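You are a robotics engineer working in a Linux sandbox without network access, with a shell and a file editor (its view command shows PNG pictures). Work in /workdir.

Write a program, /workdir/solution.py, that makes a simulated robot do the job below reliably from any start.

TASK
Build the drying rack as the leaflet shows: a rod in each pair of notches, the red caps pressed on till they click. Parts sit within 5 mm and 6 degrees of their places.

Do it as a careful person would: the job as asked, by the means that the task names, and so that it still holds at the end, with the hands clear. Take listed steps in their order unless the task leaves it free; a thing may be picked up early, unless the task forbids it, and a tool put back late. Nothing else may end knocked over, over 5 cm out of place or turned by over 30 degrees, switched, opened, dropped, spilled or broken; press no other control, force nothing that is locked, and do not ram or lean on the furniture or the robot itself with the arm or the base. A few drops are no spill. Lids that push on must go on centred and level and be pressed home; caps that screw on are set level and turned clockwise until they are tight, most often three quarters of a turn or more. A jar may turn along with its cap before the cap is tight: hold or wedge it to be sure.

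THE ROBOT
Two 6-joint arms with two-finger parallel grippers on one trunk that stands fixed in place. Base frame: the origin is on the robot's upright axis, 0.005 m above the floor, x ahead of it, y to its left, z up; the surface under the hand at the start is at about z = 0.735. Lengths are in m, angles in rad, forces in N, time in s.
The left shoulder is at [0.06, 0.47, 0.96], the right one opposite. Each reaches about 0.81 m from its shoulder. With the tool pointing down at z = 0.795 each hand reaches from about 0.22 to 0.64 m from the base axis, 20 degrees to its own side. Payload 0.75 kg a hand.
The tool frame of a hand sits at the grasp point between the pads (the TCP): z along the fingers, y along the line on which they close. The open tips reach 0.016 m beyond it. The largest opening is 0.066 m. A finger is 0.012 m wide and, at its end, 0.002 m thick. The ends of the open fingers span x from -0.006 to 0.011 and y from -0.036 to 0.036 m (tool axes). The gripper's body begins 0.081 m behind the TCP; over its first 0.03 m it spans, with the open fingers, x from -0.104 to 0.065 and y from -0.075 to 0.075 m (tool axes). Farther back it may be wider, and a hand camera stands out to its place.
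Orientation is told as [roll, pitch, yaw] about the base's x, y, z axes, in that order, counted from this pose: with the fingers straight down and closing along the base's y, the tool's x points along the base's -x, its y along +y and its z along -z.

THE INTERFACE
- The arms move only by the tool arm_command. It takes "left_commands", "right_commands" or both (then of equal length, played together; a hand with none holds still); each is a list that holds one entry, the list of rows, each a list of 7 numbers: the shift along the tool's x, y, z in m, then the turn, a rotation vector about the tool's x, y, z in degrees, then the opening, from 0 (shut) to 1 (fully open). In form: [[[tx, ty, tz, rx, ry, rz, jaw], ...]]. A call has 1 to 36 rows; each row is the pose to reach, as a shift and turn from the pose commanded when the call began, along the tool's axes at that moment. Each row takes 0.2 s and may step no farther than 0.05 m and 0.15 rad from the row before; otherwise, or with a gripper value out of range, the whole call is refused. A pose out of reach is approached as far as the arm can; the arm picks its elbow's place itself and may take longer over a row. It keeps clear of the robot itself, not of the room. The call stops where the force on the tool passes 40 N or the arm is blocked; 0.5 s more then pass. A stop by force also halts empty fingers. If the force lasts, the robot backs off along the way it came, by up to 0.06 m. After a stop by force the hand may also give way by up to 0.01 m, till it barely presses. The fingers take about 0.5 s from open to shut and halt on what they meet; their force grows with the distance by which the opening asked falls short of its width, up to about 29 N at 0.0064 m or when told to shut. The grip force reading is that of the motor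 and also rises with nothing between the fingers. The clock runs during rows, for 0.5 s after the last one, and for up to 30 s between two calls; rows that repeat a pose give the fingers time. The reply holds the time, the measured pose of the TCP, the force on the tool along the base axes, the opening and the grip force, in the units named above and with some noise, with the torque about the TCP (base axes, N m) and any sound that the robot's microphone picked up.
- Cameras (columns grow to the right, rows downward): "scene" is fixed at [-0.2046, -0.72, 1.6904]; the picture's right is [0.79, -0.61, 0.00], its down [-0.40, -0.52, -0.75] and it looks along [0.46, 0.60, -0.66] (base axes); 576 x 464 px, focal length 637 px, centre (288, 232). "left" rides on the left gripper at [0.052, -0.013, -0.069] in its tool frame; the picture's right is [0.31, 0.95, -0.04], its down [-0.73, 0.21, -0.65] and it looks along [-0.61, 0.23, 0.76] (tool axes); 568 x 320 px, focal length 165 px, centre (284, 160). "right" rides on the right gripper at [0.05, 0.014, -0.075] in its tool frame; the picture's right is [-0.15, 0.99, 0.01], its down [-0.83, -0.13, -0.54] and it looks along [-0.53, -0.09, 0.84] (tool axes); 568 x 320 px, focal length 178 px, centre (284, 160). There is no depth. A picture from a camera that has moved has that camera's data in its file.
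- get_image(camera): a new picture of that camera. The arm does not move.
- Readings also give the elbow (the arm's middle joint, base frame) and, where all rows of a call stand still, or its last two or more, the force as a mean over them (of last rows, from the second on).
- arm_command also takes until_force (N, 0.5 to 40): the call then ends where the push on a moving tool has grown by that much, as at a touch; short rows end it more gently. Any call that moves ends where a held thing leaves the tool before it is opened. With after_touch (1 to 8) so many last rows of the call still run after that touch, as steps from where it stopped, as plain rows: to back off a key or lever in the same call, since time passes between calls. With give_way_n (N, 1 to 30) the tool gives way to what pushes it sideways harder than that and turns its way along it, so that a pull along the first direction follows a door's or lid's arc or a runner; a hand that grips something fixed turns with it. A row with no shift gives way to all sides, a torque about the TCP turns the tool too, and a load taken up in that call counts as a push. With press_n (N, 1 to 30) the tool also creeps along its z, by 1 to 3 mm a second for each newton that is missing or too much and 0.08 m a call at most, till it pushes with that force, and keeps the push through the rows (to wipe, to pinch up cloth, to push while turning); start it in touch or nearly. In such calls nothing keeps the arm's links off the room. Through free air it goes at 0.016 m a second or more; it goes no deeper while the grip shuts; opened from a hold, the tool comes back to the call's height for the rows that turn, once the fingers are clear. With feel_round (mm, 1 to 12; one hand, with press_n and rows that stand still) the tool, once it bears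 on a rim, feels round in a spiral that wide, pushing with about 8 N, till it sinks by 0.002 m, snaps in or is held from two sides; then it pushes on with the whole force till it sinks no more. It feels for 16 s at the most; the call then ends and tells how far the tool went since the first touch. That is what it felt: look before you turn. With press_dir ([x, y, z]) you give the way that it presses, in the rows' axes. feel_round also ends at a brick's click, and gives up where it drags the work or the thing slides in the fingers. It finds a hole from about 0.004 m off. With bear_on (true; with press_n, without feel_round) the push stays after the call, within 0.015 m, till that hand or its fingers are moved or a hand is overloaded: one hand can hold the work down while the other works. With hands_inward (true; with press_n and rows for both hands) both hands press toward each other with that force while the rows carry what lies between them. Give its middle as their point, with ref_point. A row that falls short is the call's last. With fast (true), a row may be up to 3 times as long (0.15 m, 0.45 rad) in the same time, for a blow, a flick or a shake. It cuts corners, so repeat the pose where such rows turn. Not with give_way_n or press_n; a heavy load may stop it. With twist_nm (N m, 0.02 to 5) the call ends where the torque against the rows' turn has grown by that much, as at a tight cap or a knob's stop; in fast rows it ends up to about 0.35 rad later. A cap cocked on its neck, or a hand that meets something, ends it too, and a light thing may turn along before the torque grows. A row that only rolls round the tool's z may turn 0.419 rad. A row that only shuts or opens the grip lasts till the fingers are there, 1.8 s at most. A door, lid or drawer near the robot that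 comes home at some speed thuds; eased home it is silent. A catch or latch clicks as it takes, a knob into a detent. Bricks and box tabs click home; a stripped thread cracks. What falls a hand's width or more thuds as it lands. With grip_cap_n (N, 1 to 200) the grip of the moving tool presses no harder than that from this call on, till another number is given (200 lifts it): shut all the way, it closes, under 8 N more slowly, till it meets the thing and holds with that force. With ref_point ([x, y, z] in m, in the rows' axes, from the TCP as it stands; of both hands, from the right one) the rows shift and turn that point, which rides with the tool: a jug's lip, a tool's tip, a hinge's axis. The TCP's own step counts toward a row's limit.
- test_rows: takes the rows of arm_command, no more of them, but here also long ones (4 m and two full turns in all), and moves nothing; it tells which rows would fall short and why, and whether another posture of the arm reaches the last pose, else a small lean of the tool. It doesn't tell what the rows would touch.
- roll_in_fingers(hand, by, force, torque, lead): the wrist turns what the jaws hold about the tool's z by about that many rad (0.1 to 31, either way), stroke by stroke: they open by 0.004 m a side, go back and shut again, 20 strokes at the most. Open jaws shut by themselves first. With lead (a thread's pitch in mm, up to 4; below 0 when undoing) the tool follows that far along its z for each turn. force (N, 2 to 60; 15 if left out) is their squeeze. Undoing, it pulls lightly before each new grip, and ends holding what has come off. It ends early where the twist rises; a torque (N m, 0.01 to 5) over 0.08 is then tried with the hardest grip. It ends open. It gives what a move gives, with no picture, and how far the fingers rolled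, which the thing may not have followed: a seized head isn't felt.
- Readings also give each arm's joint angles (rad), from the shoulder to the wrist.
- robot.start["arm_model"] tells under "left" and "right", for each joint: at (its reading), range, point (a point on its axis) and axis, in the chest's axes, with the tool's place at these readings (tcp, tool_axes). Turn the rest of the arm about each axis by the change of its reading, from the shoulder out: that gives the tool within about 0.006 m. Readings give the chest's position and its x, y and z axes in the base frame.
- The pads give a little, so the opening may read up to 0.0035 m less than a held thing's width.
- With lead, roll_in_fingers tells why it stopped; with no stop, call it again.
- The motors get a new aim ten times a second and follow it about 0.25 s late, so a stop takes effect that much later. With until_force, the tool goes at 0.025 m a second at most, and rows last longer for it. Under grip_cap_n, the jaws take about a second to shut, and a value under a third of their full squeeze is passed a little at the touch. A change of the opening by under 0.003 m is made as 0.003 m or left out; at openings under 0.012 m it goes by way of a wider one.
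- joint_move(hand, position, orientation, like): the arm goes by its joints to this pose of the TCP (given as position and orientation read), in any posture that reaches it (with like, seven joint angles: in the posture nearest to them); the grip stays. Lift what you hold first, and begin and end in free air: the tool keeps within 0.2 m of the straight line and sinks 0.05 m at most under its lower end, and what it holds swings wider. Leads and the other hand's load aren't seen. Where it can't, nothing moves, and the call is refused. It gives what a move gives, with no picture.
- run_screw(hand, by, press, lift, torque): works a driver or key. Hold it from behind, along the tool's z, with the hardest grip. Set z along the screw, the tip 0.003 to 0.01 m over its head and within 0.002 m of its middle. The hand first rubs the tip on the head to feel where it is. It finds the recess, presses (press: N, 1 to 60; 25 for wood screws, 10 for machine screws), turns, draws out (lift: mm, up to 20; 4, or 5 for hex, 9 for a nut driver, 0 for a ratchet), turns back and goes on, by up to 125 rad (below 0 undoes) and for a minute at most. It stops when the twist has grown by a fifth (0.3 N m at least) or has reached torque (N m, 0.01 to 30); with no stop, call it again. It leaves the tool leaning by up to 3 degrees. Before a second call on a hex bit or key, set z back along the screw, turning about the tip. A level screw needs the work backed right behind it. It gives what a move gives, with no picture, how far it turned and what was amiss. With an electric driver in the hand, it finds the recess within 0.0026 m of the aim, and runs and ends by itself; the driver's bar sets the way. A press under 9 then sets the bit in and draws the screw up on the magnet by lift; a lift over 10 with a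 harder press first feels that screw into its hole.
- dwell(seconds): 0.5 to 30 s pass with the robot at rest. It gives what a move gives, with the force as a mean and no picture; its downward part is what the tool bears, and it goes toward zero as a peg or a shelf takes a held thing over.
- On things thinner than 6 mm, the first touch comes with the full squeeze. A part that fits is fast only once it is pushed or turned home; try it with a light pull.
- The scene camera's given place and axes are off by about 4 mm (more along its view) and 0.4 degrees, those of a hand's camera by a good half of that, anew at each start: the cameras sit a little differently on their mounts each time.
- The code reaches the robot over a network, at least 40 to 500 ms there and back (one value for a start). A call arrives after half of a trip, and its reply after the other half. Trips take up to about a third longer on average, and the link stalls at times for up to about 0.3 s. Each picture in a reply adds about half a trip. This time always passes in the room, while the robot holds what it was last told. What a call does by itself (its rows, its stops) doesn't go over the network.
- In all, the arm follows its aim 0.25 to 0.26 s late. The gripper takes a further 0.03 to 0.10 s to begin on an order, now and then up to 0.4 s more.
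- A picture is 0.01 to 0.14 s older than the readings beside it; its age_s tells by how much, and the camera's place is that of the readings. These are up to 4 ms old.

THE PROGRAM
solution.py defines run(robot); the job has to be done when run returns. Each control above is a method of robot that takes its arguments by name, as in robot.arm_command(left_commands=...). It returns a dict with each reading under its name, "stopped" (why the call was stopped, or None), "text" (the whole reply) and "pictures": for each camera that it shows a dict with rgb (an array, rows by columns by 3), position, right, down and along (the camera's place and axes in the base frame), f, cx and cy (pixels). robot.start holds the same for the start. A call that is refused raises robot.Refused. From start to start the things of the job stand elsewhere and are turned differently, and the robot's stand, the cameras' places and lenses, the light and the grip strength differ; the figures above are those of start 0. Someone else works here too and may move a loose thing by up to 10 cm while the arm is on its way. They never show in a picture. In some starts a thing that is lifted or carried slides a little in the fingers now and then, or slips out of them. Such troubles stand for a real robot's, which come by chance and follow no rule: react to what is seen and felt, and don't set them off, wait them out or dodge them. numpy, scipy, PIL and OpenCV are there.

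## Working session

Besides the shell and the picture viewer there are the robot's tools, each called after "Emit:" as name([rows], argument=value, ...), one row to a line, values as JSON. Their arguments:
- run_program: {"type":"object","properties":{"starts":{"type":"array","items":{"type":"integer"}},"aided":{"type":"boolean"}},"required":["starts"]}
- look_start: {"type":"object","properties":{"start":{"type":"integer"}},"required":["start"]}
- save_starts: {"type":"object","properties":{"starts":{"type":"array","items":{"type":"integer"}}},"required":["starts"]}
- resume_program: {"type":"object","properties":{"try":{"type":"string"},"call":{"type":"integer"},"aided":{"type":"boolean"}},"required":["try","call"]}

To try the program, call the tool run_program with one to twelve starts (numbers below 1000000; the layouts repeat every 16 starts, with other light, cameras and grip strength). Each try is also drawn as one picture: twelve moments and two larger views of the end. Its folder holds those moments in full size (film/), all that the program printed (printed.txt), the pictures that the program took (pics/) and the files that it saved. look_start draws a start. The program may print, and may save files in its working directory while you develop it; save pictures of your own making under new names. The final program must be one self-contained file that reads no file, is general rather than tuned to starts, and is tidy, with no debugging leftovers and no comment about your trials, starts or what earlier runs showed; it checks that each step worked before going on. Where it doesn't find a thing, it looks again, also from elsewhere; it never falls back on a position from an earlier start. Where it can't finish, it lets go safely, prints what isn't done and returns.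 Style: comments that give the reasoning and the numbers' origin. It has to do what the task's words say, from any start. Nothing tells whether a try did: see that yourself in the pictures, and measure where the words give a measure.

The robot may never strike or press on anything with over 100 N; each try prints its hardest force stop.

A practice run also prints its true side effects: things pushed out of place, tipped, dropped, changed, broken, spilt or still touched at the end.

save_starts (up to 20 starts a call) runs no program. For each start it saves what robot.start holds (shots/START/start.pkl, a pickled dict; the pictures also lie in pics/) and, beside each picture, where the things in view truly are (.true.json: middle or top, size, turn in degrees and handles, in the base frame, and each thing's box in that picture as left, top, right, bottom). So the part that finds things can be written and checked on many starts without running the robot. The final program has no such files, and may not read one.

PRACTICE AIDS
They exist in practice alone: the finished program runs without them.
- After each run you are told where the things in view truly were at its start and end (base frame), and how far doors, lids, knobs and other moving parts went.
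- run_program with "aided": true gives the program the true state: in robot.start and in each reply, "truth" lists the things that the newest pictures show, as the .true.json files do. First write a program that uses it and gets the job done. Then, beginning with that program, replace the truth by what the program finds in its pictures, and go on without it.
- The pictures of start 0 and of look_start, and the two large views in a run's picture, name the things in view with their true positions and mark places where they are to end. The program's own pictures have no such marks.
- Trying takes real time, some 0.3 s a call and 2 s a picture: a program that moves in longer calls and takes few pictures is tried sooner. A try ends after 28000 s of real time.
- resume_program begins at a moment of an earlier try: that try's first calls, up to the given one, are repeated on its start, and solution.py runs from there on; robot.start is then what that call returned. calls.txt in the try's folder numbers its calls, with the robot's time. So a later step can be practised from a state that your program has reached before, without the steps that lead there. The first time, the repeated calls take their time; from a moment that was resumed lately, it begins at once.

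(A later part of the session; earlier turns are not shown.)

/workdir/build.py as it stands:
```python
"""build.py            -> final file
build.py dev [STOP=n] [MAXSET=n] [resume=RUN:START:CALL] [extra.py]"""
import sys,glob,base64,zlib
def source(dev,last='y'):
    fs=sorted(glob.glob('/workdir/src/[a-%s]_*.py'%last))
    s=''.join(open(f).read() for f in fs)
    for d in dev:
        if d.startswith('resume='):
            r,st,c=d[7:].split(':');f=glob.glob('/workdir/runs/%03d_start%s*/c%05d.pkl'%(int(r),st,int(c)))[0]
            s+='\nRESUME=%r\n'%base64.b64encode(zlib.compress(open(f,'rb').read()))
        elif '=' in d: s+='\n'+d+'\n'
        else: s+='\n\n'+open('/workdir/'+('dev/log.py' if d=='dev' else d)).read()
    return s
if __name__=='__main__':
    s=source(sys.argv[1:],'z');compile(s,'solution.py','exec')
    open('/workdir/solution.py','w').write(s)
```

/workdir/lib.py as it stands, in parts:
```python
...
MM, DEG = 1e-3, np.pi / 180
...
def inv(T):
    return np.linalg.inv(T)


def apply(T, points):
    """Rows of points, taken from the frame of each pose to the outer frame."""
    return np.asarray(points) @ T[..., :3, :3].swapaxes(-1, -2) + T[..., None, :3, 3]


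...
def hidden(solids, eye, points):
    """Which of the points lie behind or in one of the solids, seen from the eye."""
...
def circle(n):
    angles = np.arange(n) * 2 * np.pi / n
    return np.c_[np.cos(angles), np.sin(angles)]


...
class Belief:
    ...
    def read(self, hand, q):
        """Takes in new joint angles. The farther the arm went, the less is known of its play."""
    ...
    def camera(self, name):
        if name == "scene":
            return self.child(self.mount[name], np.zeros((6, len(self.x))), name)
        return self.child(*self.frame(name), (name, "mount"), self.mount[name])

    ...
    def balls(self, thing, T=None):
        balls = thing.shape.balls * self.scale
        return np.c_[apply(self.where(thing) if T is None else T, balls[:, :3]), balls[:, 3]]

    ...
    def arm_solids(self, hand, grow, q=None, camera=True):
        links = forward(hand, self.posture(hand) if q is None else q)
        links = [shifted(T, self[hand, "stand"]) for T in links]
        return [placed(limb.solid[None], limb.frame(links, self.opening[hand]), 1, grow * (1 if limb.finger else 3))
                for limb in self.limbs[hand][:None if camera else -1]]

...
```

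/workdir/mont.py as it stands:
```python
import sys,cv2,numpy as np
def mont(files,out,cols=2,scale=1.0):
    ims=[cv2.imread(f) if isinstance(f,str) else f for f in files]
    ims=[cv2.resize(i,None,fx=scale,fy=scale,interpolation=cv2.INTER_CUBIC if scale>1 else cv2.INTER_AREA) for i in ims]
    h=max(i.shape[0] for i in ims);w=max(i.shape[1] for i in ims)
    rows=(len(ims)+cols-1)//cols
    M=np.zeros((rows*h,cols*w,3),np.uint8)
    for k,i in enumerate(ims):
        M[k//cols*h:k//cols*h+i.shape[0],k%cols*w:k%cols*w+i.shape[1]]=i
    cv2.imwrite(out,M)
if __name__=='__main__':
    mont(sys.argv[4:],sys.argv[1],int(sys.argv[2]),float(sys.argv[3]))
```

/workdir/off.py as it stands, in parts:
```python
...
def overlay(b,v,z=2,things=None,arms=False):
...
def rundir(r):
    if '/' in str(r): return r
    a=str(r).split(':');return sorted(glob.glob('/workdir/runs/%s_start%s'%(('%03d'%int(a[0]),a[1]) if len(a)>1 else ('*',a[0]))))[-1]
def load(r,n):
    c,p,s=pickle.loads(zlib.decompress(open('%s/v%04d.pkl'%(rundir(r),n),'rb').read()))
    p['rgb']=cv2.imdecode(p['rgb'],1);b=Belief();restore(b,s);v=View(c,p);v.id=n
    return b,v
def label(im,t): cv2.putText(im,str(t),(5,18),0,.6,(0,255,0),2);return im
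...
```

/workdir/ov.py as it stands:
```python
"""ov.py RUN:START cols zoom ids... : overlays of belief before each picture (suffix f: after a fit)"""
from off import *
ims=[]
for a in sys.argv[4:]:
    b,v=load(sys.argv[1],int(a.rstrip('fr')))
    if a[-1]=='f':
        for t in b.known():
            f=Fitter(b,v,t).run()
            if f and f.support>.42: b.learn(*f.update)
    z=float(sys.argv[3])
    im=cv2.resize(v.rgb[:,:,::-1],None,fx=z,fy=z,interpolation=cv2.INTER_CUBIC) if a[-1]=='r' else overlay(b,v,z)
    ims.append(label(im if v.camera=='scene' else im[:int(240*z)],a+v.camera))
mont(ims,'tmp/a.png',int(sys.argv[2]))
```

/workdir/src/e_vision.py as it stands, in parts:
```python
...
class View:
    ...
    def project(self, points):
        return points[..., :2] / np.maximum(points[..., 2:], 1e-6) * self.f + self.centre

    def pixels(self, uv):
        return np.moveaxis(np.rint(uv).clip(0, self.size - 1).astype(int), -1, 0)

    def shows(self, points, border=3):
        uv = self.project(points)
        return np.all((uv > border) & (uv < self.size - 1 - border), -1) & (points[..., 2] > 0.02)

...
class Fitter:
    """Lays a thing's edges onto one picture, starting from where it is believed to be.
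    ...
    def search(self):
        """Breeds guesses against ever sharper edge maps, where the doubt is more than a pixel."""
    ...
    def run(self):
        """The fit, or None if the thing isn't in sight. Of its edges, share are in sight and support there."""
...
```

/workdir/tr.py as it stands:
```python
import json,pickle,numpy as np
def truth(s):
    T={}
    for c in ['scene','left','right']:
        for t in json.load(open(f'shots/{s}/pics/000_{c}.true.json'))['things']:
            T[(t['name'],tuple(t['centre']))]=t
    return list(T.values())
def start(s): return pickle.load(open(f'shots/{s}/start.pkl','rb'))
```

View /workdir/tmp/a.png

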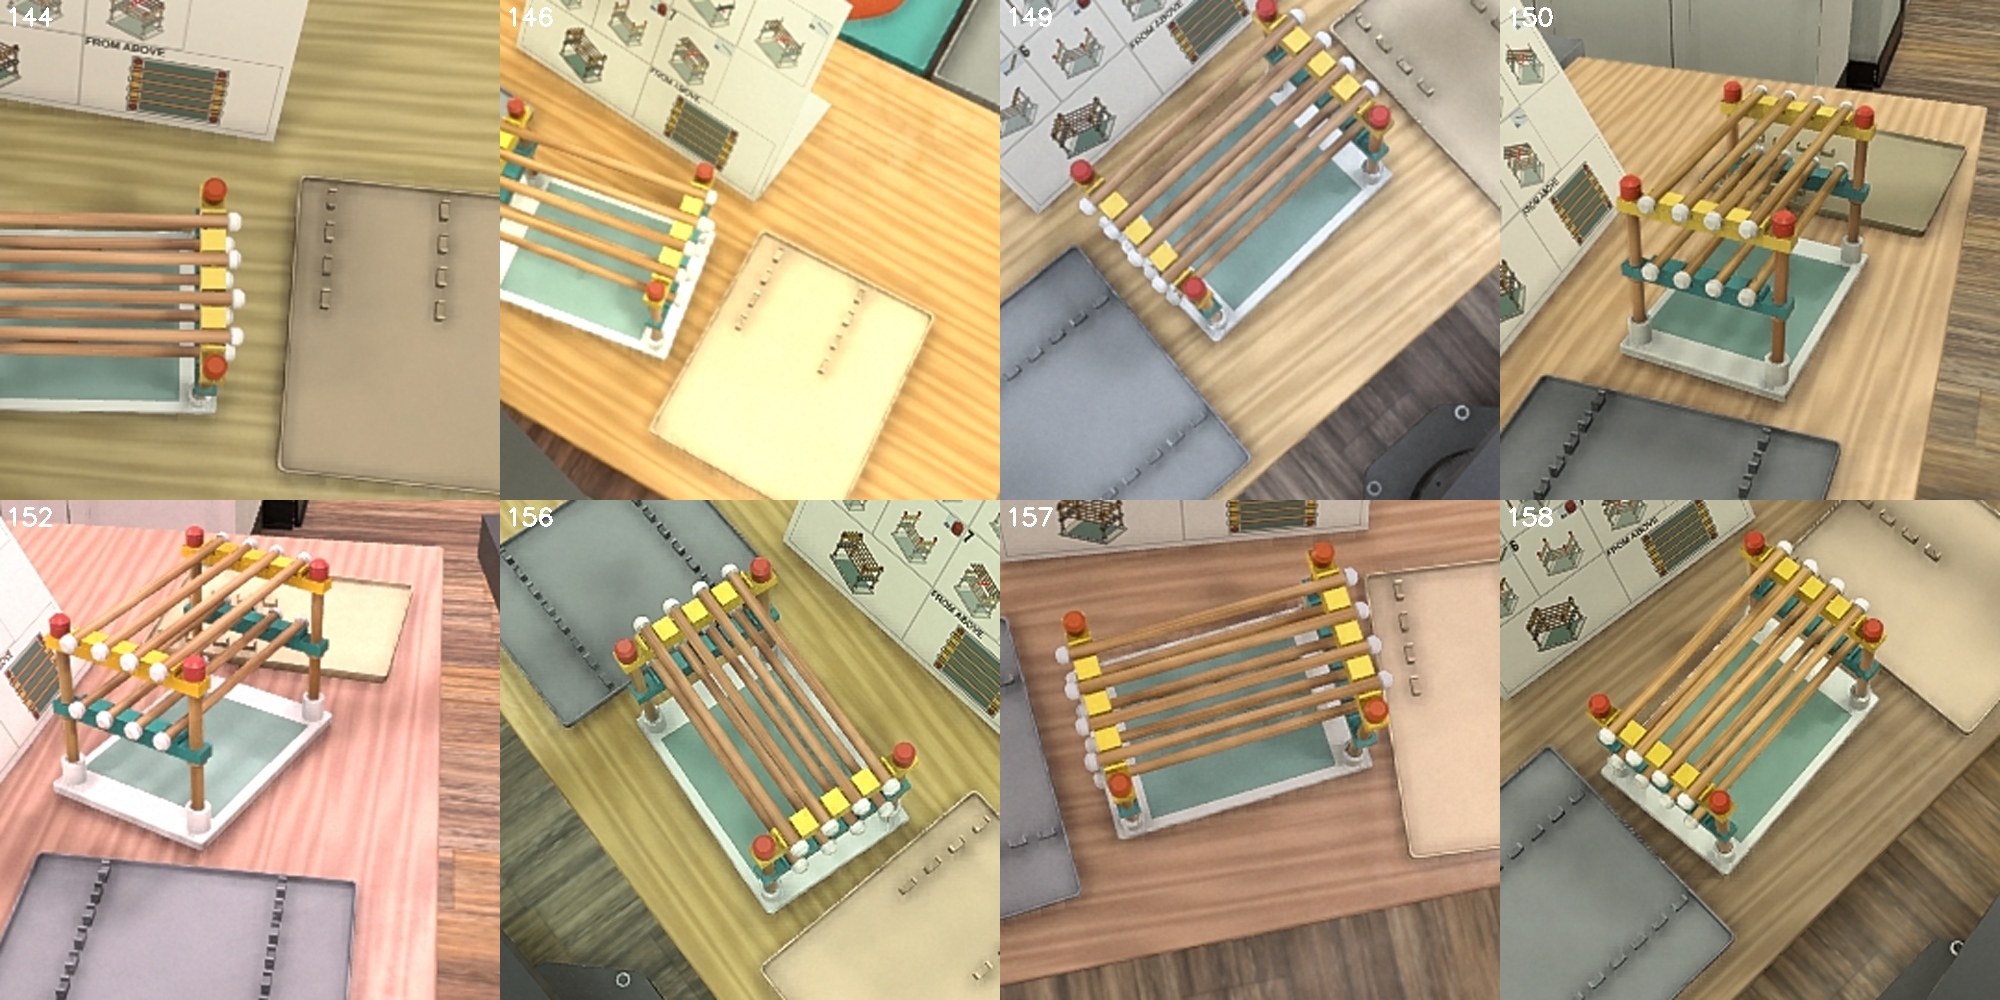

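```bash
cd /workdir && export OMP_NUM_THREADS=1; grep -E "find v.* rod" runs/023_start158/log.txt | cut -c1-260; grep -oE "^\[ *[0-9]+ +[0-9]+\].{0,22}|rod10 [0-9.-]+/[0-9]+\([^)]*\)" runs/023_start158/log.txt | grep -B1 rod10 | grep -v '^--' | paste - - | cut -c1-90 | head -30; echo; for s in 146 152; do echo == $s; grep -E "find v.* rod|travel . vantage" runs/023_start$s/log.txt | awk -F'[][ ]+' '$2>45 && $2<92 || /find/' | cut -c1-230; done; ./lg 23 146 845 880 'step' | cut -c1-200
```

```text
[  43   115]   find v14 rod  left [1.5 1.5 1.5] 1.7s
[  45   128]   find v15 rod  left [] 0.5s
[  47   138]   find v16 rod  left [] 0.4s
[  49   147]   find v17 rod  left [1.0 0.5 0.4] 0.7s
[  51   155]   find v18 rod  left [0.6 0.7] 0.5s
[  54   165]   find v19 rod rod9[58.5 19.8 75.9] z[-1.0 0.2 0.0] rod10[58.7 23.3 75.9] z[-1.0 0.2 0.0] rod11[59.8 33.5 76.2] z[-1.0 0.2 -0.0] rod12[59.3 30.2 76.2] z[-1.0 0.2 -0.0] rod13[58.8 26.9 76.2] z[-1.0 0.2 -0.0] rod14[58.0 16.3 75.8] z[-1.0 0.2 0.0] le
[  56   171]   find v20 rod rod15[60.9 40.3 76.2] z[-1.0 0.2 -0.0] rod16[60.5 37.0 76.3] z[-1.0 0.2 0.0] left [] 1.0s
[1178  2009]   find v331 rod  left [1.5 1.0 0.6] 1.8s
[1180  2013]   find v335 rod rod10[58.2 23.7 76.3] z[-1.0 0.2 -0.0] left [] 1.1s
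[  56   171]   see v20 left  rod9 	rod10 0.91/267(30.7,1.6)
[ 301   564]   see v97 scene  teal	rod10 0.70/322(19.3,0.3)
[1171  1995]   see v331 scene  tea	rod10 0.73/323(0.3,0.0)
[1178  2009]   see v334 left  rod1	[1178  2009]  FORGET rod10
[1180  2013]   see v335 left  rod1	[1180  2013]   find v335 rod rod10
[1180  2013] SEAT 17 rod [52.6 -2.	[1180  2013]  TAKE left rod10 at[0
[1193  2034]     step l z88.5 off 	[1193  2034]  FIT left rod10
[1195  2041]   see v338 scene  bas	rod10 0.70/255(1.5,0.6)
[1196  2041]   see v339 left  base	rod10 0.82/126(0.7,0.5)
[1198  2047]   see v340 right  bas	rod10 0.60/397(0.9,0.6)
[1198  2047]   measured rod10 h [3	[1201  2051]   see v341 left  base
rod10 0.78/125(0.1,0.1)	[1202  2051]   see v342 right  bas
rod10 0.58/279(0.3,0.0)	[1202  2051]   measured rod10 h [1
[1209  2059]   see v343 left  base	rod10 0.84/70(0.1,0.3)
[1210  2059]   see v344 right  bas	rod10 0.56/324(0.2,0.3)
[1210  2059]   measured rod10 h [-	[1215  2066]   see v345 left  base
rod10 0.79/190(0.5,0.1)	[1216  2066]   see v346 right  bas
rod10 0.56/354(0.8,0.1)	[1217  2066]   see v347 scene  bas
rod10 0.70/347(0.3,0.1)	[1217  2066]   measured rod10 h [0
[1272  2140]   see v368 right  bas	rod10 0.73/168(0.4,0.1)
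[1273  2140]   see v369 scene  bas	rod10 0.71/343(0.3,0.2)
[1273  2140]   measured rod10 h [0	[1280  2164]   see v373 scene  tea
rod10 0.70/345(0.1,0.1)	

== 146
[  39    76]   find v14 rod  left [1.4 1.5 1.4] 1.6s
[  41    89]   find v15 rod  left [0.9 0.8 0.7] 1.0s
[  43   100]   find v16 rod  left [] 0.6s
[  45   109]   find v17 rod  left [0.6 0.7] 0.8s
[  46   117]    travel r vantage [41.0 -16.5 82.5] q [0.6 0.6 1.4 0.3 1.2 0.5] off 2.5
[  47   117]   find v18 rod  left [0.6] 0.7s
[  48   124]    travel r vantage [48.0 -11.5 83.9] q [0.6 0.8 1.1 0.3 1.3 0.3] off 3.0
[  49   124]   find v19 rod  left [0.5] 0.8s
[  50   132]    travel r vantage [47.5 -12.3 82.9] q [0.4 0.8 1.3 1.0 1.2 1.3] off 5.8
[  51   132]   find v20 rod  left [0.6 0.6] 0.7s
[  53   140]    travel l vantage [30.1 50.6 84.2] q [0.1 -0.0 2.4 0.0 0.8 -1.8] off 1.7
[  54   140]   find v21 rod rod9[29.4 47.6 76.0] z[1.0 0.2 -0.0] rod10[30.0 44.6 75.9] z[1.0 0.2 0.0] left [1.0 0.9 1.3] 1.2s
[  55   144]    travel l vantage [29.6 45.8 84.9] q [0.1 -0.3 2.7 -0.4 0.4 -1.4] off 3.5
[  56   144]   find v22 rod rod11[30.7 41.7 75.9] z[1.0 0.2 0.0] rod12[31.2 38.7 75.9] z[1.0 0.2 0.0] left [0.8 0.8 0.7] 1.0s
[  57   148]    travel l vantage [29.0 59.2 83.7] q [0.4 0.1 2.3 0.1 0.8 -1.4] off 1.8
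[  58   148]   find v23 rod  left [1.0 0.9 0.8] 0.9s
[  59   153]    travel l vantage [30.6 57.3 82.8] q [0.6 0.3 2.1 -0.3 1.1 -0.9] off 1.8
[  60   153]   find v24 rod rod13[29.0 50.6 75.7] z[1.0 0.2 -0.0] left [1.0 1.0 0.7] 1.0s
[  61   157]    travel l vantage [30.8 53.2 84.4] q [0.2 0.1 2.2 -0.0 1.0 -1.3] off 1.5
[  62   157]   find v25 rod  left [0.8 0.7] 0.8s
[  63   160]    travel l vantage [31.8 63.4 83.3] q [0.5 0.4 2.0 0.1 1.2 -1.5] off 4.4
[  64   160]   find v26 rod  left [0.9 0.8] 0.8s
[  66   168]    travel r vantage [55.0 -10.8 82.4] q [0.5 0.8 1.2 0.7 0.8 0.9] off 2.6
[  67   168]   find v27 rod  left [0.7] 0.7s
[  68   173]    travel r vantage [53.5 -8.7 82.9] q [0.6 0.9 0.9 0.4 1.1 2.0] off 1.1
[  69   173]   find v28 rod  left [] 0.4s
[  70   176]    travel r vantage [59.0 -8.4 84.0] q [0.5 1.0 0.7 0.3 1.1 2.1] off 2.9
[  71   176]   find v29 rod  left [0.6] 0.6s
[  73   185]    travel l vantage [27.4 58.1 85.5] q [0.6 0.1 2.3 -0.3 1.1 -0.8] off 3.5
[  74   185]   find v30 rod rod14[28.5 53.6 75.7] z[1.0 0.2 -0.0] left [0.9 0.8 0.7] 0.8s
[  75   187]    travel l vantage [33.2 63.2 82.7] q [0.6 0.3 2.0 -0.2 1.1 -0.9] off 2.2
[  76   187]   find v31 rod  left [0.8 0.7 0.6] 0.9s
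[  77   191]    travel l vantage [44.2 74.8 82.7] q [0.5 0.7 1.5 0.4 1.2 -1.2] off 3.0
[  78   191]   find v32 rod  left [1.1 0.7] 0.9s
[  80   197]    travel l vantage [28.4 59.0 83.7] q [0.5 0.0 2.4 -0.1 0.8 -1.2] off 3.7
[  81   197]   find v33 rod rod15[27.8 59.8 75.3] z[1.0 0.2 -0.0] left [1.0 1.0 0.9] 1.0s
[  82   202]    travel l vantage [16.1 73.0 82.3] q [1.1 0.1 2.4 0.2 0.7 -1.0] off 2.3
[  83   202]   find v34 rod  left [] 0.6s
[  84   206]    travel l vantage [31.8 48.4 84.2] q [0.1 0.5 1.9 -0.1 1.5 -0.2] off 3.1
[  85   206]   find v35 rod  left [0.9 0.9 0.9] 0.6s
[  87   215]    travel l vantage [34.6 12.5 84.6] q [-0.9 0.3 1.9 0.3 0.5 1.7] off 3.8
[  88   215]   find v36 rod  left [] 0.4s
[  89   218]    travel l vantage [54.8 18.4 85.2] q [-0.5 0.6 1.5 0.1 0.7 1.9] off 5.4
[  90   218]   find v37 rod  left [0.8 1.1] 0.7s
[ 859  1210]   find v270 rod  left [1.4 1.4 1.4] 2.0s
[ 863  1218]   find v272 rod rod16[29.5 56.6 75.7] z[1.0 0.2 -0.0] left [] 1.0s
== 152
[  38    72]   find v14 rod  left [0.7 1.1 0.8] 1.6s
[  40    88]   find v15 rod  left [0.6] 0.5s
[  42    95]   find v16 rod  left [0.8] 0.7s
[  44   102]   find v17 rod  left [] 0.5s
[  46   109]   find v18 rod  left [0.7] 0.8s
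[  48   119]    travel l vantage [54.0 11.3 83.1] q [-0.9 1.0 1.0 0.9 1.2 1.9] off 0.8
[  49   119]   find v19 rod rod9[58.4 19.5 75.7] z[-1.0 0.1 0.0] rod10[57.4 13.4 75.9] z[-1.0 0.1 0.0] rod11[56.9 10.3 75.8] z[-1.0 0.1 -0.0] rod12[58.4 22.1 76.3] z[-1.0 0.1 0.0] rod13[58.0 16.2 76.2] z[-1.0 0.1 0.0] rod14[56.5 7
[  50   124]    travel l vantage [52.0 12.2 83.2] q [-0.8 0.7 1.3 0.7 0.9 1.6] off 2.4
[  51   124]   find v20 rod  left [0.7] 0.7s
[  53   131]    travel r vantage [55.8 -43.6 81.9] q [0.4 0.8 1.3 -0.8 1.3 -1.2] off 2.6
[  54   131]   find v21 rod  left [0.6 0.8] 0.5s
[  56   138]    travel l vantage [56.5 20.0 88.0] q [-0.5 0.7 1.0 0.0 1.2 1.5] off 2.0
[  57   138]   find v22 rod rod15[58.8 25.5 75.8] z[-1.0 0.1 -0.0] left [] 0.7s
[  58   142]    travel l vantage [26.3 12.7 87.2] q [-1.3 0.3 1.8 0.5 1.1 0.6] off 1.2
[  59   142]   find v23 rod  left [0.9 0.9 0.6] 0.8s
[  61   149]    travel r vantage [37.4 -28.3 82.5] q [0.4 0.4 1.9 0.4 1.0 0.2] off 1.3
[  62   149]   find v24 rod  left [0.7] 0.5s
[  63   151]    travel r vantage [36.6 -17.5 83.7] q [0.7 0.5 1.6 0.2 1.2 0.5] off 2.9
[  64   151]   find v25 rod  left [] 0.4s
[  66   160]    travel l vantage [47.7 18.4 81.8] q [-0.3 0.7 1.7 -1.3 1.0 -1.0] off 1.8
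[  67   160]   find v26 rod  left [1.2 0.8] 0.6s
[  82   187]    travel l vantage [60.5 3.7 87.5] q [-0.5 1.0 0.8 -0.9 0.8 1.0] off 3.0
[  84   190]    travel l vantage [64.3 12.5 88.7] q [-0.3 1.0 0.8 -1.0 1.0 1.9] off 4.5
[  91   197]    travel l vantage [63.1 12.5 84.5] q [-0.4 0.9 1.3 -1.7 0.6 0.9] off 2.6
[1211  1602]   find v354 rod  left [1.4 0.6 0.7] 1.9s
[1214  1609]   find v355 rod rod16[59.4 28.6 75.8] z[-1.0 0.1 0.0] left [] 1.2s
845 travel l stand_aside [40.6 55.7 102.1] q [.3 0 1.7 -.1 1.4 1.2] off 1.4
846 travel r vantage [32.1 -26.3 81.4] q [.7 .5 1.8 0 1.3 -.8] off 3.2
847 see v267 right  cap6 .64/130(5.2,2.4)
847 INSPECTED cap6 z [.3 -1.0 0] rims [12.0 12.0]
847 TAKE right cap6 at[ 0  0 14] z[-1.   .  -.3] x[ .3  .  -1. ] toolz [-.1 .3 -.9]
848 travel r take [29.2 -31.3 81.9] q [.4 .1 2.4 .6 .6 1.2] off .9
849 see v268 right  cap6 .51/111(3.4,1.3)
853 see v269 right  cap6 .33/126(0,0)
853 SETBACK in take the cap isn't where it was seen
853 STOCK
855 travel r stand_aside [40.8 -55.8 102.0] q [-.3 0 1.7 0 1.4 1.2] off 1.5
856 see v270 scene  base0 .72/729(.3,0)
856 see v270 scene  teal1 .50/206(.4,.1) teal2 .47/260(.3,.1) yell3 .61/446(.3,.1) yell4 .62/443(.5,.1) cap5 .81/68(.6,.1) cap6 .04/51(.4,.1) cap7 .73/65(.6,.1) cap8 .77/
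857 travel r vantage [32.2 -29.1 82.6] q [.3 .3 2.1 .6 1.0 1.6] off 1.1
859 see v271 right  cap6 .78/105(8.5,2.2)
859 find v270 rod  left [1.4 1.4 1.4] 2.0s
860 travel r stand_aside [40.8 -55.8 102.0] q [-.3 0 1.7 0 1.4 1.6] off 2.2
861 travel l vantage [29.2 54.1 82.6] q [0 .1 2.4 .5 .8 .8] off 1.9
863 see v272 left  rod11 .84/330(2.1,1.7) rod12 .57/399(2.5,1.7) rod15 .72/749(14.1,3.6)
863 find v272 rod rod16[29.5 56.6 75.7] z[1.0 .2 0] left [] 1.0s
863 SEEK 3 missing []
863 SEAT 12 cap [51.2 9.0 92.8] base [393.2 166.5 738.8] 114.1 scale .9417
864 travel l stand_aside [29.7 46.8 103.5] q [0 -.4 2.0 0 1.5 .8] off 2.5
865 travel r vantage [31.8 -31.7 81.1] q [.3 .2 2.3 .6 .8 .1] off 2.0
866 see v273 right  cap6 .34/153(0,0)
866 SETBACK in inspect the cap isn't where it was seen
866 STOCK
867 travel r stand_aside [37.6 -64.1 102.0] q [-.5 0 1.7 0 1.4 .1] off 2.8
868 see v274 scene  base0 .72/732(.1,0)
868 see v274 scene  teal1 .51/206(.2,.1) teal2 .48/259(.1,.1) yell3 .62/447(.2,.1) yell4 .62/443(.2,0) cap5 .81/68(.2,.1) cap6 .00/50(.2,0) cap7 .74/65(.2,0) cap8 .76/66(
869 travel r vantage [32.7 -34.7 81.3] q [.1 .5 2.0 .6 1.3 .5] off 4.3
870 see v275 right  cap6 .17/140(0,0)
871 travel r vantage [29.1 -24.9 83.5] q [.8 .4 1.9 0 1.3 1.0] off 1.9
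872 see v276 right  cap6 .11/140(0,0)
873 travel r vantage [26.3 -31.6 85.0] q [.8 -.1 2.5 -.4 .7 1.3] off 3.9
874 see v277 right  cap6 .10/118(0,0)
874 FORGET cap6
874 find v274 cap  left [1.5 1.5 1.3] 1.7s
875 travel r vantage [60.1 -22.5 83.1] q [.4 .7 1.4 .2 .5 1.8] off 2.1
876 see v278 right  cap7 .84/122(1.1,.1) cap8 .86/161(1.1,.1)
876 find v278 cap cap6[62.3 -18.0 75.2] z[0 0 1.0] left [] 2.3s
876 SEEK 3 missing []
876 SEAT 12 cap [51.3 9.0 92.8] base [393.3 166.6 738.8] 114.1 scale .9416
877 travel r vantage [47.6 -19.5 81.8] q [.6 .7 1.3 0 1.2 .1] off 2.7
878 see v279 right  cap8 .94/210(.7,.5)
878 INSPECTED cap8 z [0 0 1.0] rims [24.0]
878 TAKE right cap8 at[ 0  0 14] z[ .7 -.  -.7] x[-.7 -.  -.7] toolz [-.4 .6 -.7]
879 travel r take [47.0 -26.4 80.3] q [.2 .8 1.5 .8 1.3 -2.3] off 2.3
880 see v280 right  cap8 .87/134(1.4,.5)
```

```bash
cd /workdir && export OMP_NUM_THREADS=1; grep -E "find v.* cap" runs/023_start146/log.txt | cut -c1-200; python ov.py 23:146 3 1.15 15 16 267f 268f 269 271f 23r 25r 30f 33f 35f 278; grep -E "find v.* cap" runs/023_start150/log.txt | cut -c1-200
```

```text
[  39    76]   find v14 cap  left [1.7 1.6 1.5] 0.8s
[  41    89]   find v15 cap cap5[37.6 -24.0 75.3] z[0.0 -0.0 1.0] cap6[28.9 -28.7 75.9] z[0.2 -1.0 -0.0] left [1.1 1.2 1.1] 2.7s
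[  43   100]   find v16 cap cap7[52.7 -21.6 75.1] z[0.0 -0.0 1.0] cap8[44.8 -22.5 75.2] z[-0.0 -0.0 1.0] left [] 1.1s
[ 874  1249]   find v274 cap  left [1.5 1.5 1.3] 1.7s
[ 876  1254]   find v278 cap cap6[62.3 -18.0 75.2] z[-0.0 0.0 1.0] left [] 2.3s
[  38    81]   find v14 cap  left [1.3 1.3 1.3] 3.4s
[  40    97]   find v15 cap  left [] 0.0s
[  42   104]   find v16 cap  left [] 0.0s
[  45   116]   find v17 cap cap5[38.3 -46.2 76.1] z[-0.0 0.0 1.0] cap6[28.3 -44.9 76.2] z[0.0 -0.0 1.0] cap7[50.9 -51.4 76.0] z[0.0 0.0 1.0] cap8[43.2 -49.1 76.0] z[-0.0 0.0 1.0] left [] 0.5s
[ 726  1197]   find v232 cap  left [1.5 1.5 1.5] 1.9s
[ 728  1203]   find v236 cap cap6[35.1 -38.1 76.1] z[-0.0 0.0 1.0] left [] 0.3s
```

View /workdir/tmp/a.png

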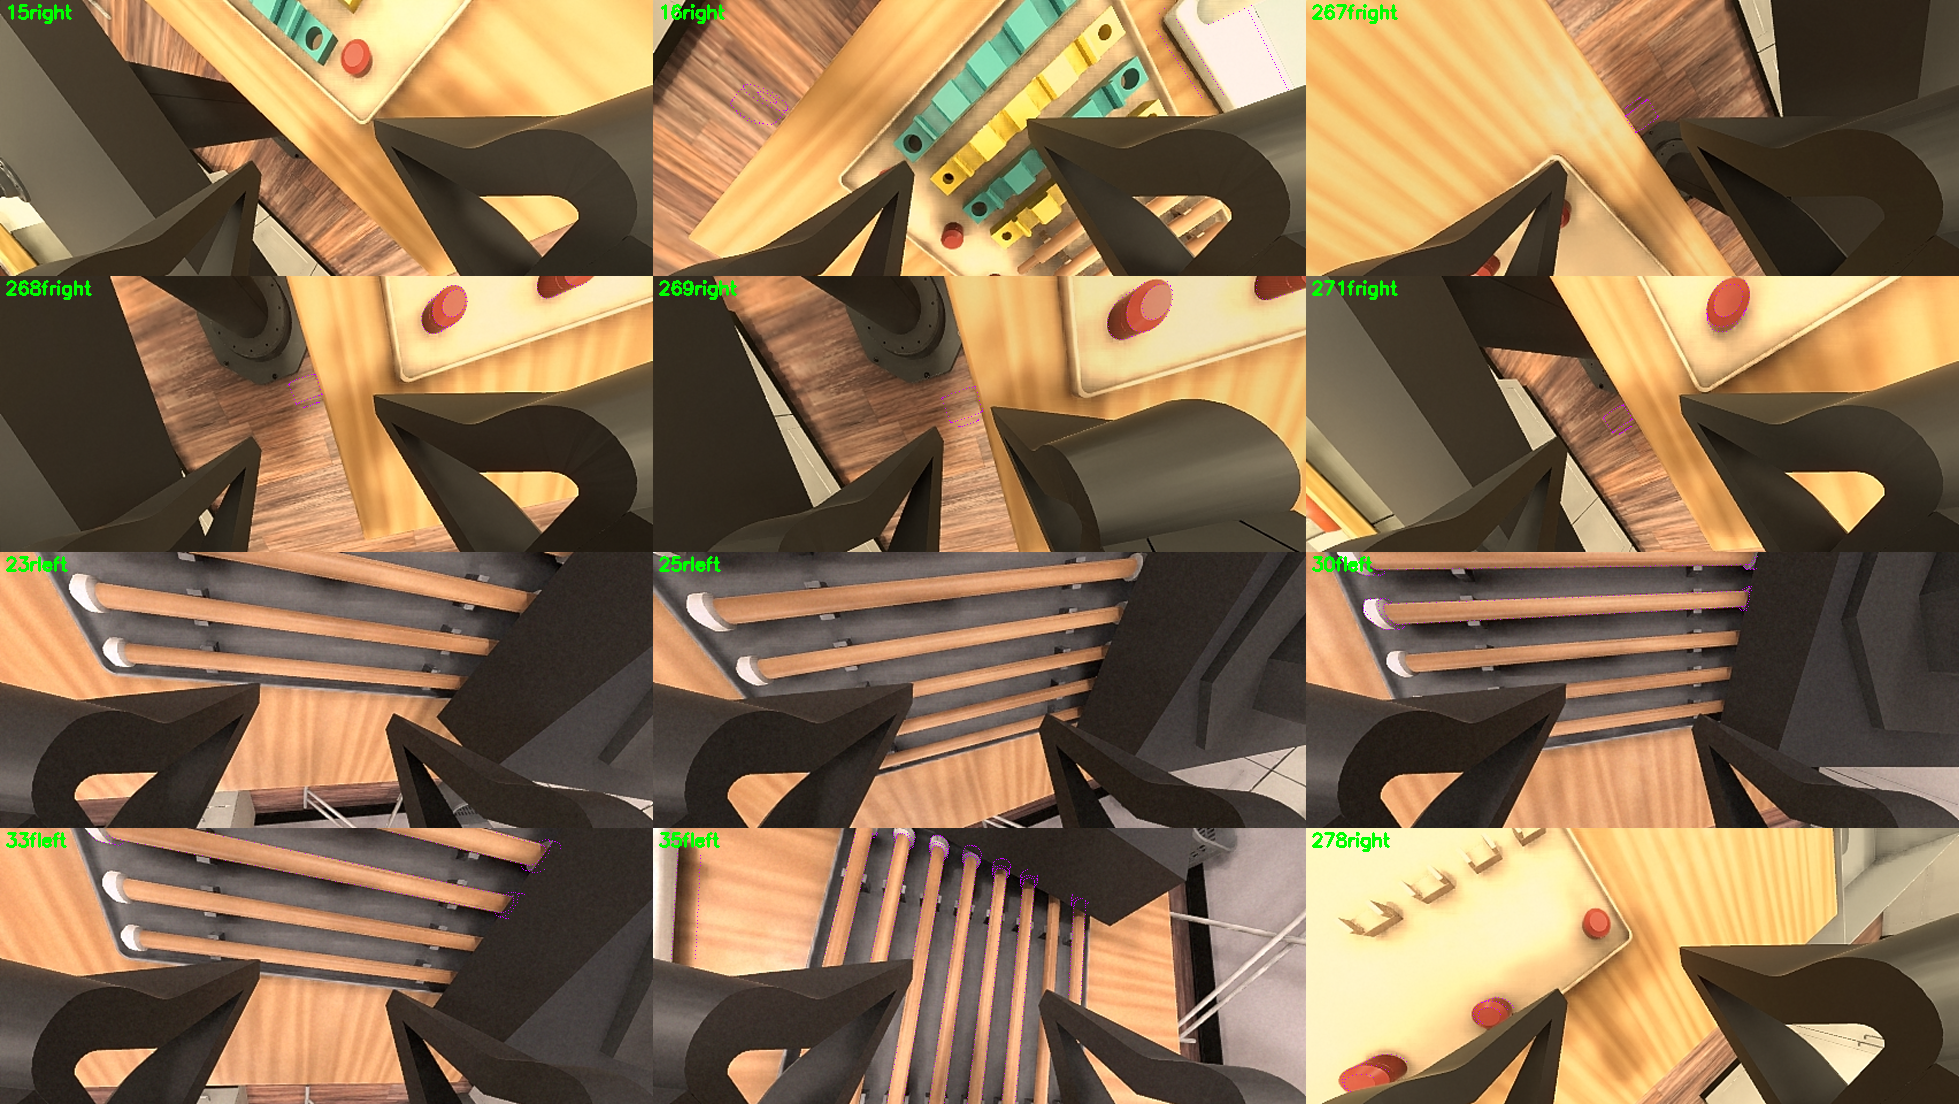

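```bash
cd /workdir && export OMP_NUM_THREADS=1; grep -n -B2 -A3 "^TRUNK" src/*.py; cat > t_red.py <<'E'
from off import *
import re
def red(b,v,p):
    C=b.camera(v.camera)[0]
    rings=p+np.array([0.005,0.024])[:,None,None]*np.c_[circle(12),np.zeros(12)]
    x,y=v.pixels(v.project(apply(inv(C),rings)))
    return np.median(v.colour[y,x,1]/(v.colour[y,x,0]+10),1)
out=[]
for f in sorted(glob.glob('runs/02[03]_*/log.txt')+glob.glob('runs/019_*/log.txt')+glob.glob('runs/01[456]_*/log.txt')):
    d=f[:-8];n=0;L=open(f).read().split('\n')
    for i,l in enumerate(L):
        if (m:=re.search(r'see v(\d+) (left|right) +cap(\d) ([\d.]+)/',l)) and n<5:
            try: b,v=load(d,int(m[1]))
            except Exception: continue
            t=b.things[int(m[3])]
            if t.parent!='table': continue
            ft=Fitter(b,v,t).run()
            if not ft or ft.support<.45: continue
            n+=1;r=red(b,v,b.balls(t,ft.pose)[0,:3]);out.append((round(float(r[0]-r[1]),2),r.round(2).tolist(),d[5:],m[1],round(ft.support,2)))
out.sort();print(len(out));[print(o) for o in out[:12]];print(np.percentile([o[0] for o in out],[10,50,90]))
E
python t_red.py
```

```text
src/b_arm.py-130-
src/b_arm.py-131-# The plate that the arms stand on, which may overhang the table, and the mast between them.
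src/b_arm.py:132:TRUNK = np.array([box((-0.3, -0.63, 0.8), (0.19, 0.63, 0.835)), box((-0.15, -0.05, 0.8), (0.05, 0.05, 1.4))])
191
(0.03, [0.36000001430511475, 0.33000001311302185], '023_start146', '268', np.float64(0.54))
(0.04, [0.4399999976158142, 0.38999998569488525], '023_start146', '271', np.float64(0.56))
(0.13, [0.20000000298023224, 0.07000000029802322], '023_start157', '240', np.float64(0.92))
(0.18, [0.44999998807907104, 0.2800000011920929], '023_start146', '267', np.float64(0.53))
(0.28, [0.38999998569488525, 0.10999999940395355], '023_start152', '247', np.float64(0.92))
(0.33, [0.3799999952316284, 0.05000000074505806], '019_start110', '245', np.float64(0.94))
(0.35, [0.4699999988079071, 0.10999999940395355], '023_start152', '246', np.float64(0.93))
(0.36, [0.5699999928474426, 0.20999999344348907], '020_start104', '280', np.float64(0.93))
(0.39, [0.4300000071525574, 0.05000000074505806], '023_start146', '279', np.float64(0.91))
(0.41, [0.46000000834465027, 0.05000000074505806], '019_start110', '244', np.float64(0.96))
(0.43, [0.6000000238418579, 0.18000000715255737], '020_start104', '260', np.float64(0.98))
(0.46, [0.5099999904632568, 0.03999999910593033], '016_start86', '231', np.float64(0.85))
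[0.55 0.69 0.81]
```

```bash
cd /workdir && export OMP_NUM_THREADS=1; sed -i 's/^out.sort.*/out.sort(key=lambda o:o[-1]);[print(o[0],o[2:]) for o in out[:14]];print(np.percentile([o[-1] for o in out],[10,50,90]))/' t_red.py; python t_red.py; cat > t_tr.py <<'E'
from off import *
ims=[]
for r,n in (('23:146',23),('23:146',35),('23:146',30),('23:146',33),('23:146',34),('23:146',24)):
    b,v=load(r,n);im=overlay(b,v,1.15);C=b.camera(v.camera)[0]
    for z,col in((0.8,(0,255,0)),(0.835,(0,255,255)),(0.78,(255,255,0))):
        P=np.r_[np.linspace((0.19,-.63,z),(0.19,.63,z),200),np.linspace((-.3,.63,z),(0.19,.63,z),100)]
        Q=apply(inv(C),P)
        for u in v.project(Q[Q[:,2]>.02])*1.15: cv2.circle(im,(int(u[0]),int(u[1])),1,col,-1)
    ims.append(label((255*(im/255)**.6).astype(np.uint8),n))
mont(ims,'tmp/a.png',3)
E
python t_tr.py
```

```text
0.18 ('023_start146', '267', np.float64(0.53))
0.03 ('023_start146', '268', np.float64(0.54))
0.04 ('023_start146', '271', np.float64(0.56))
0.71 ('014_start48', '258', np.float64(0.61))
0.78 ('014_start48', '257', np.float64(0.67))
0.78 ('016_start80', '17', np.float64(0.69))
0.7 ('016_start80', '254', np.float64(0.7))
0.71 ('016_start80', '253', np.float64(0.71))
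0.58 ('015_start72', '241', np.float64(0.73))
0.94 ('016_start92', '285', np.float64(0.73))
0.58 ('015_start72', '238', np.float64(0.76))
0.71 ('019_start118', '229', np.float64(0.76))
0.66 ('019_start118', '230', np.float64(0.76))
0.61 ('020_start104', '279', np.float64(0.76))
[0.77 0.9  0.94]
```

View /workdir/tmp/a.png

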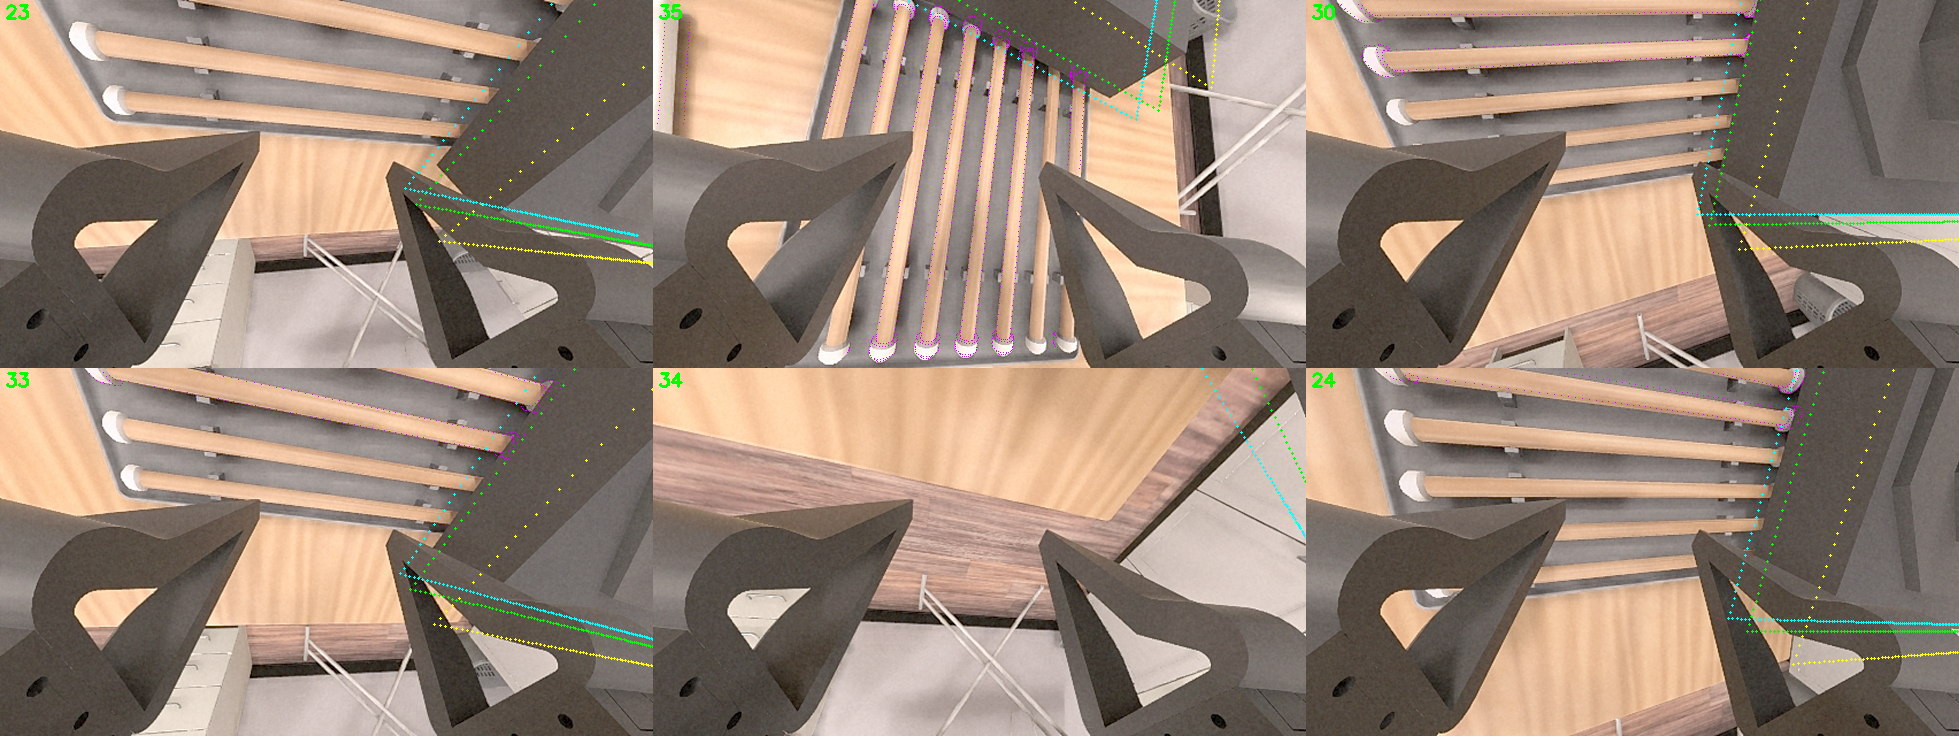

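```bash
cd /workdir && export OMP_NUM_THREADS=1; cat > t_tr2.py <<'E'
from off import *
import re
for r in ('23:146','19:98','23:144','19:96','15:66'):
    try: L=open(rundir(r)+'/log.txt').read()
    except Exception: continue
    ids=[int(x) for x in re.findall(r'see v(\d+) left',L)][:400]
    xs,zs=np.arange(.17,.205,.001),np.arange(.765,.815,.001);tot=np.zeros((len(xs),len(zs)));k=0
    for n in ids:
        try: b,v=load(r,n)
        except Exception: continue
        C=b.camera('left')[0]
        if C[0,3]>.45 or C[1,3]<.3 or C[0,3]<.2: continue
        ys=np.arange(.3,.6,.005)
        P=np.stack(np.meshgrid(xs,zs,ys,indexing='ij'),-1)[...,[0,2,1]]
        Q=apply(inv(C),P);ok=v.shows(Q).all((0,1))&~hidden(np.concatenate(b.arm_solids('left',3*MM,None,False)),C[:3,3],P[17,20])
        if ok.sum()<15: continue
        x,y=v.pixels(v.project(Q[:,:,ok]));tot+=np.sqrt(v.slopes[y,x,0]).clip(0,25).mean(-1);k+=1
        if k>14: break
    o=np.dstack(np.unravel_index(np.argsort(-tot,None)[:4],tot.shape))[0]
    print(r,k,'table %.3f'%b.table,'stand',b['left','stand']*1000,[(round(float(xs[i]),3),round(float(zs[j]),3),round(float(tot[i,j]/max(k,1)),1)) for i,j in o])
E
python t_tr2.py; grep -A12 "TAKE left rod" runs/023_start146/log.txt | grep -A3 took | cut -c1-140 | head -40
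```

```text
23:146 13 table 0.739 stand [-0.27 -1.97 -0.97] [(0.197, 0.767, 11.5), (0.198, 0.768, 11.5), (0.199, 0.768, 11.4), (0.198, 0.766, 11.4)]
19:98 11 table 0.739 stand [3.46 0.44 2.14] [(0.179, 0.773, 10.4), (0.177, 0.771, 10.3), (0.175, 0.769, 10.3), (0.18, 0.774, 10.2)]
23:144 3 table 0.733 stand [ 1.61  1.29 -0.78] [(0.191, 0.782, 12.8), (0.192, 0.783, 12.8), (0.19, 0.782, 12.6), (0.19, 0.781, 12.5)]
19:96 3 table 0.735 stand [0.93 2.49 1.12] [(0.204, 0.766, 11.1), (0.204, 0.765, 11.1), (0.203, 0.765, 10.9), (0.202, 0.765, 10.8)]
15:66 6 table 0.740 stand [ 0.44 -1.82 -1.11] [(0.202, 0.777, 10.7), (0.199, 0.774, 10.6), (0.203, 0.779, 10.5), (0.201, 0.774, 10.5)]
[ 477   691]   took o9.9 grip 23.5
[ 478   693]     step l z45.2 off [-1.5 -0.3 -0.3 -0.2 0.1 -0.1]  F [0.5 -0.4 -3.2] o9.9
[ 479   694]     step l z43.7 off [0.3 0.6 1.2 0.2 -0.3 0.1]  F [-2.2 -0.4 -0.8] o9.9
[ 480   696]     step l z88.4 off [-0.8 -1.8 -0.5 0.1 0.1 -0.1]  F [-0.3 -0.2 -1.8] o9.9
--
[ 576   837]   took o9.9 grip 23.5
[ 577   838]     step l z44.8 off [-0.6 0.3 -1.9 -0.0 0.3 -0.1]  F [0.1 -0.3 -2.6] o9.9
[ 578   840]     step l z41.5 off [3.2 0.2 1.4 0.0 -0.1 -0.0]  F [-2.8 -0.7 -0.9] o9.9
[ 579   842]     step l z85.4 off [-2.3 -1.0 0.5 -0.3 0.0 -0.3]  F [0.3 -1.1 -2.9] o9.9
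--
[ 628   916]   took o9.9 grip 24.0
[ 629   917]     step l z48.8 off [-1.7 0.4 -0.8 -0.2 0.5 -0.1]  F [0.1 0.3 -0.8] o9.9
[ 630   918]     step l z47.4 off [1.1 -0.1 0.7 0.0 -0.0 0.1]  F [-1.3 0.0 -0.5] o9.9
[ 631   920]     step l z92.3 off [0.4 -0.5 -1.2 -0.1 0.2 0.2]  F [0.2 -0.4 -1.8] o9.9
--
[ 670   967]   took o9.9 grip 23.4
[ 671   968]     step l z50.1 off [0.1 1.0 -1.3 -0.2 0.4 -0.3]  F [-0.2 0.1 -1.3] o9.9
[ 672   969]     step l z47.3 off [1.0 0.9 1.4 0.1 0.1 -0.3]  F [-1.6 -0.7 0.9] o9.9
[ 673   971]     step l z92.8 off [2.5 -0.5 -1.1 -0.1 -0.1 0.2]  F [-0.4 0.2 -1.6] o9.9
--
[1166  1665]   took o9.9 grip 24.0
[1167  1666]     step l z46.6 off [-1.5 -0.0 0.2 -0.0 0.3 0.2]  F [-0.4 0.5 -2.1] o9.9
[1168  1668]     step l z43.7 off [2.9 0.0 3.1 0.3 -0.5 -0.0]  F [-3.0 -0.7 0.0] o9.9
[1169  1670]     step l z91.3 off [0.2 1.2 -1.5 -0.0 0.3 -0.1]  F [-0.7 0.4 -1.5] o9.9
--
[1222  1735]   took o9.9 grip 23.8
[1223  1736]     step l z48.1 off [-0.6 -0.1 0.1 -0.1 0.2 -0.1]  F [-0.3 0.4 -2.2] o9.9
[1224  1737]     step l z47.1 off [0.8 -0.2 1.1 0.0 -0.2 -0.1]  F [-2.8 -0.3 0.0] o9.9
[1225  1738]     step l z91.5 off [-0.5 -0.2 -0.3 -0.0 -0.1 -0.2]  F [0.4 -0.9 -2.7] o9.9
--
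[1273  1806]   took o9.9 grip 23.9
[1274  1807]     step l z46.4 off [-0.9 -0.3 1.5 -0.0 -0.1 0.1]  F [0.0 -1.1 -3.1] o9.9
[1275  1809]     step l z46.9 off [1.7 0.1 0.9 0.1 -0.0 0.0]  F [-1.6 -0.5 -0.3] o9.9
[1276  1810]     step l z90.8 off [-1.2 -0.4 0.0 -0.3 0.4 0.2]  F [-0.3 -0.3 -1.4] o9.9
--
[1322  1869]   took o9.9 grip 24.1
[1323  1870]     step l z40.7 off [-0.3 1.2 0.9 -0.1 0.2 -0.1]  F [0.1 -0.3 -1.9] o9.9
```

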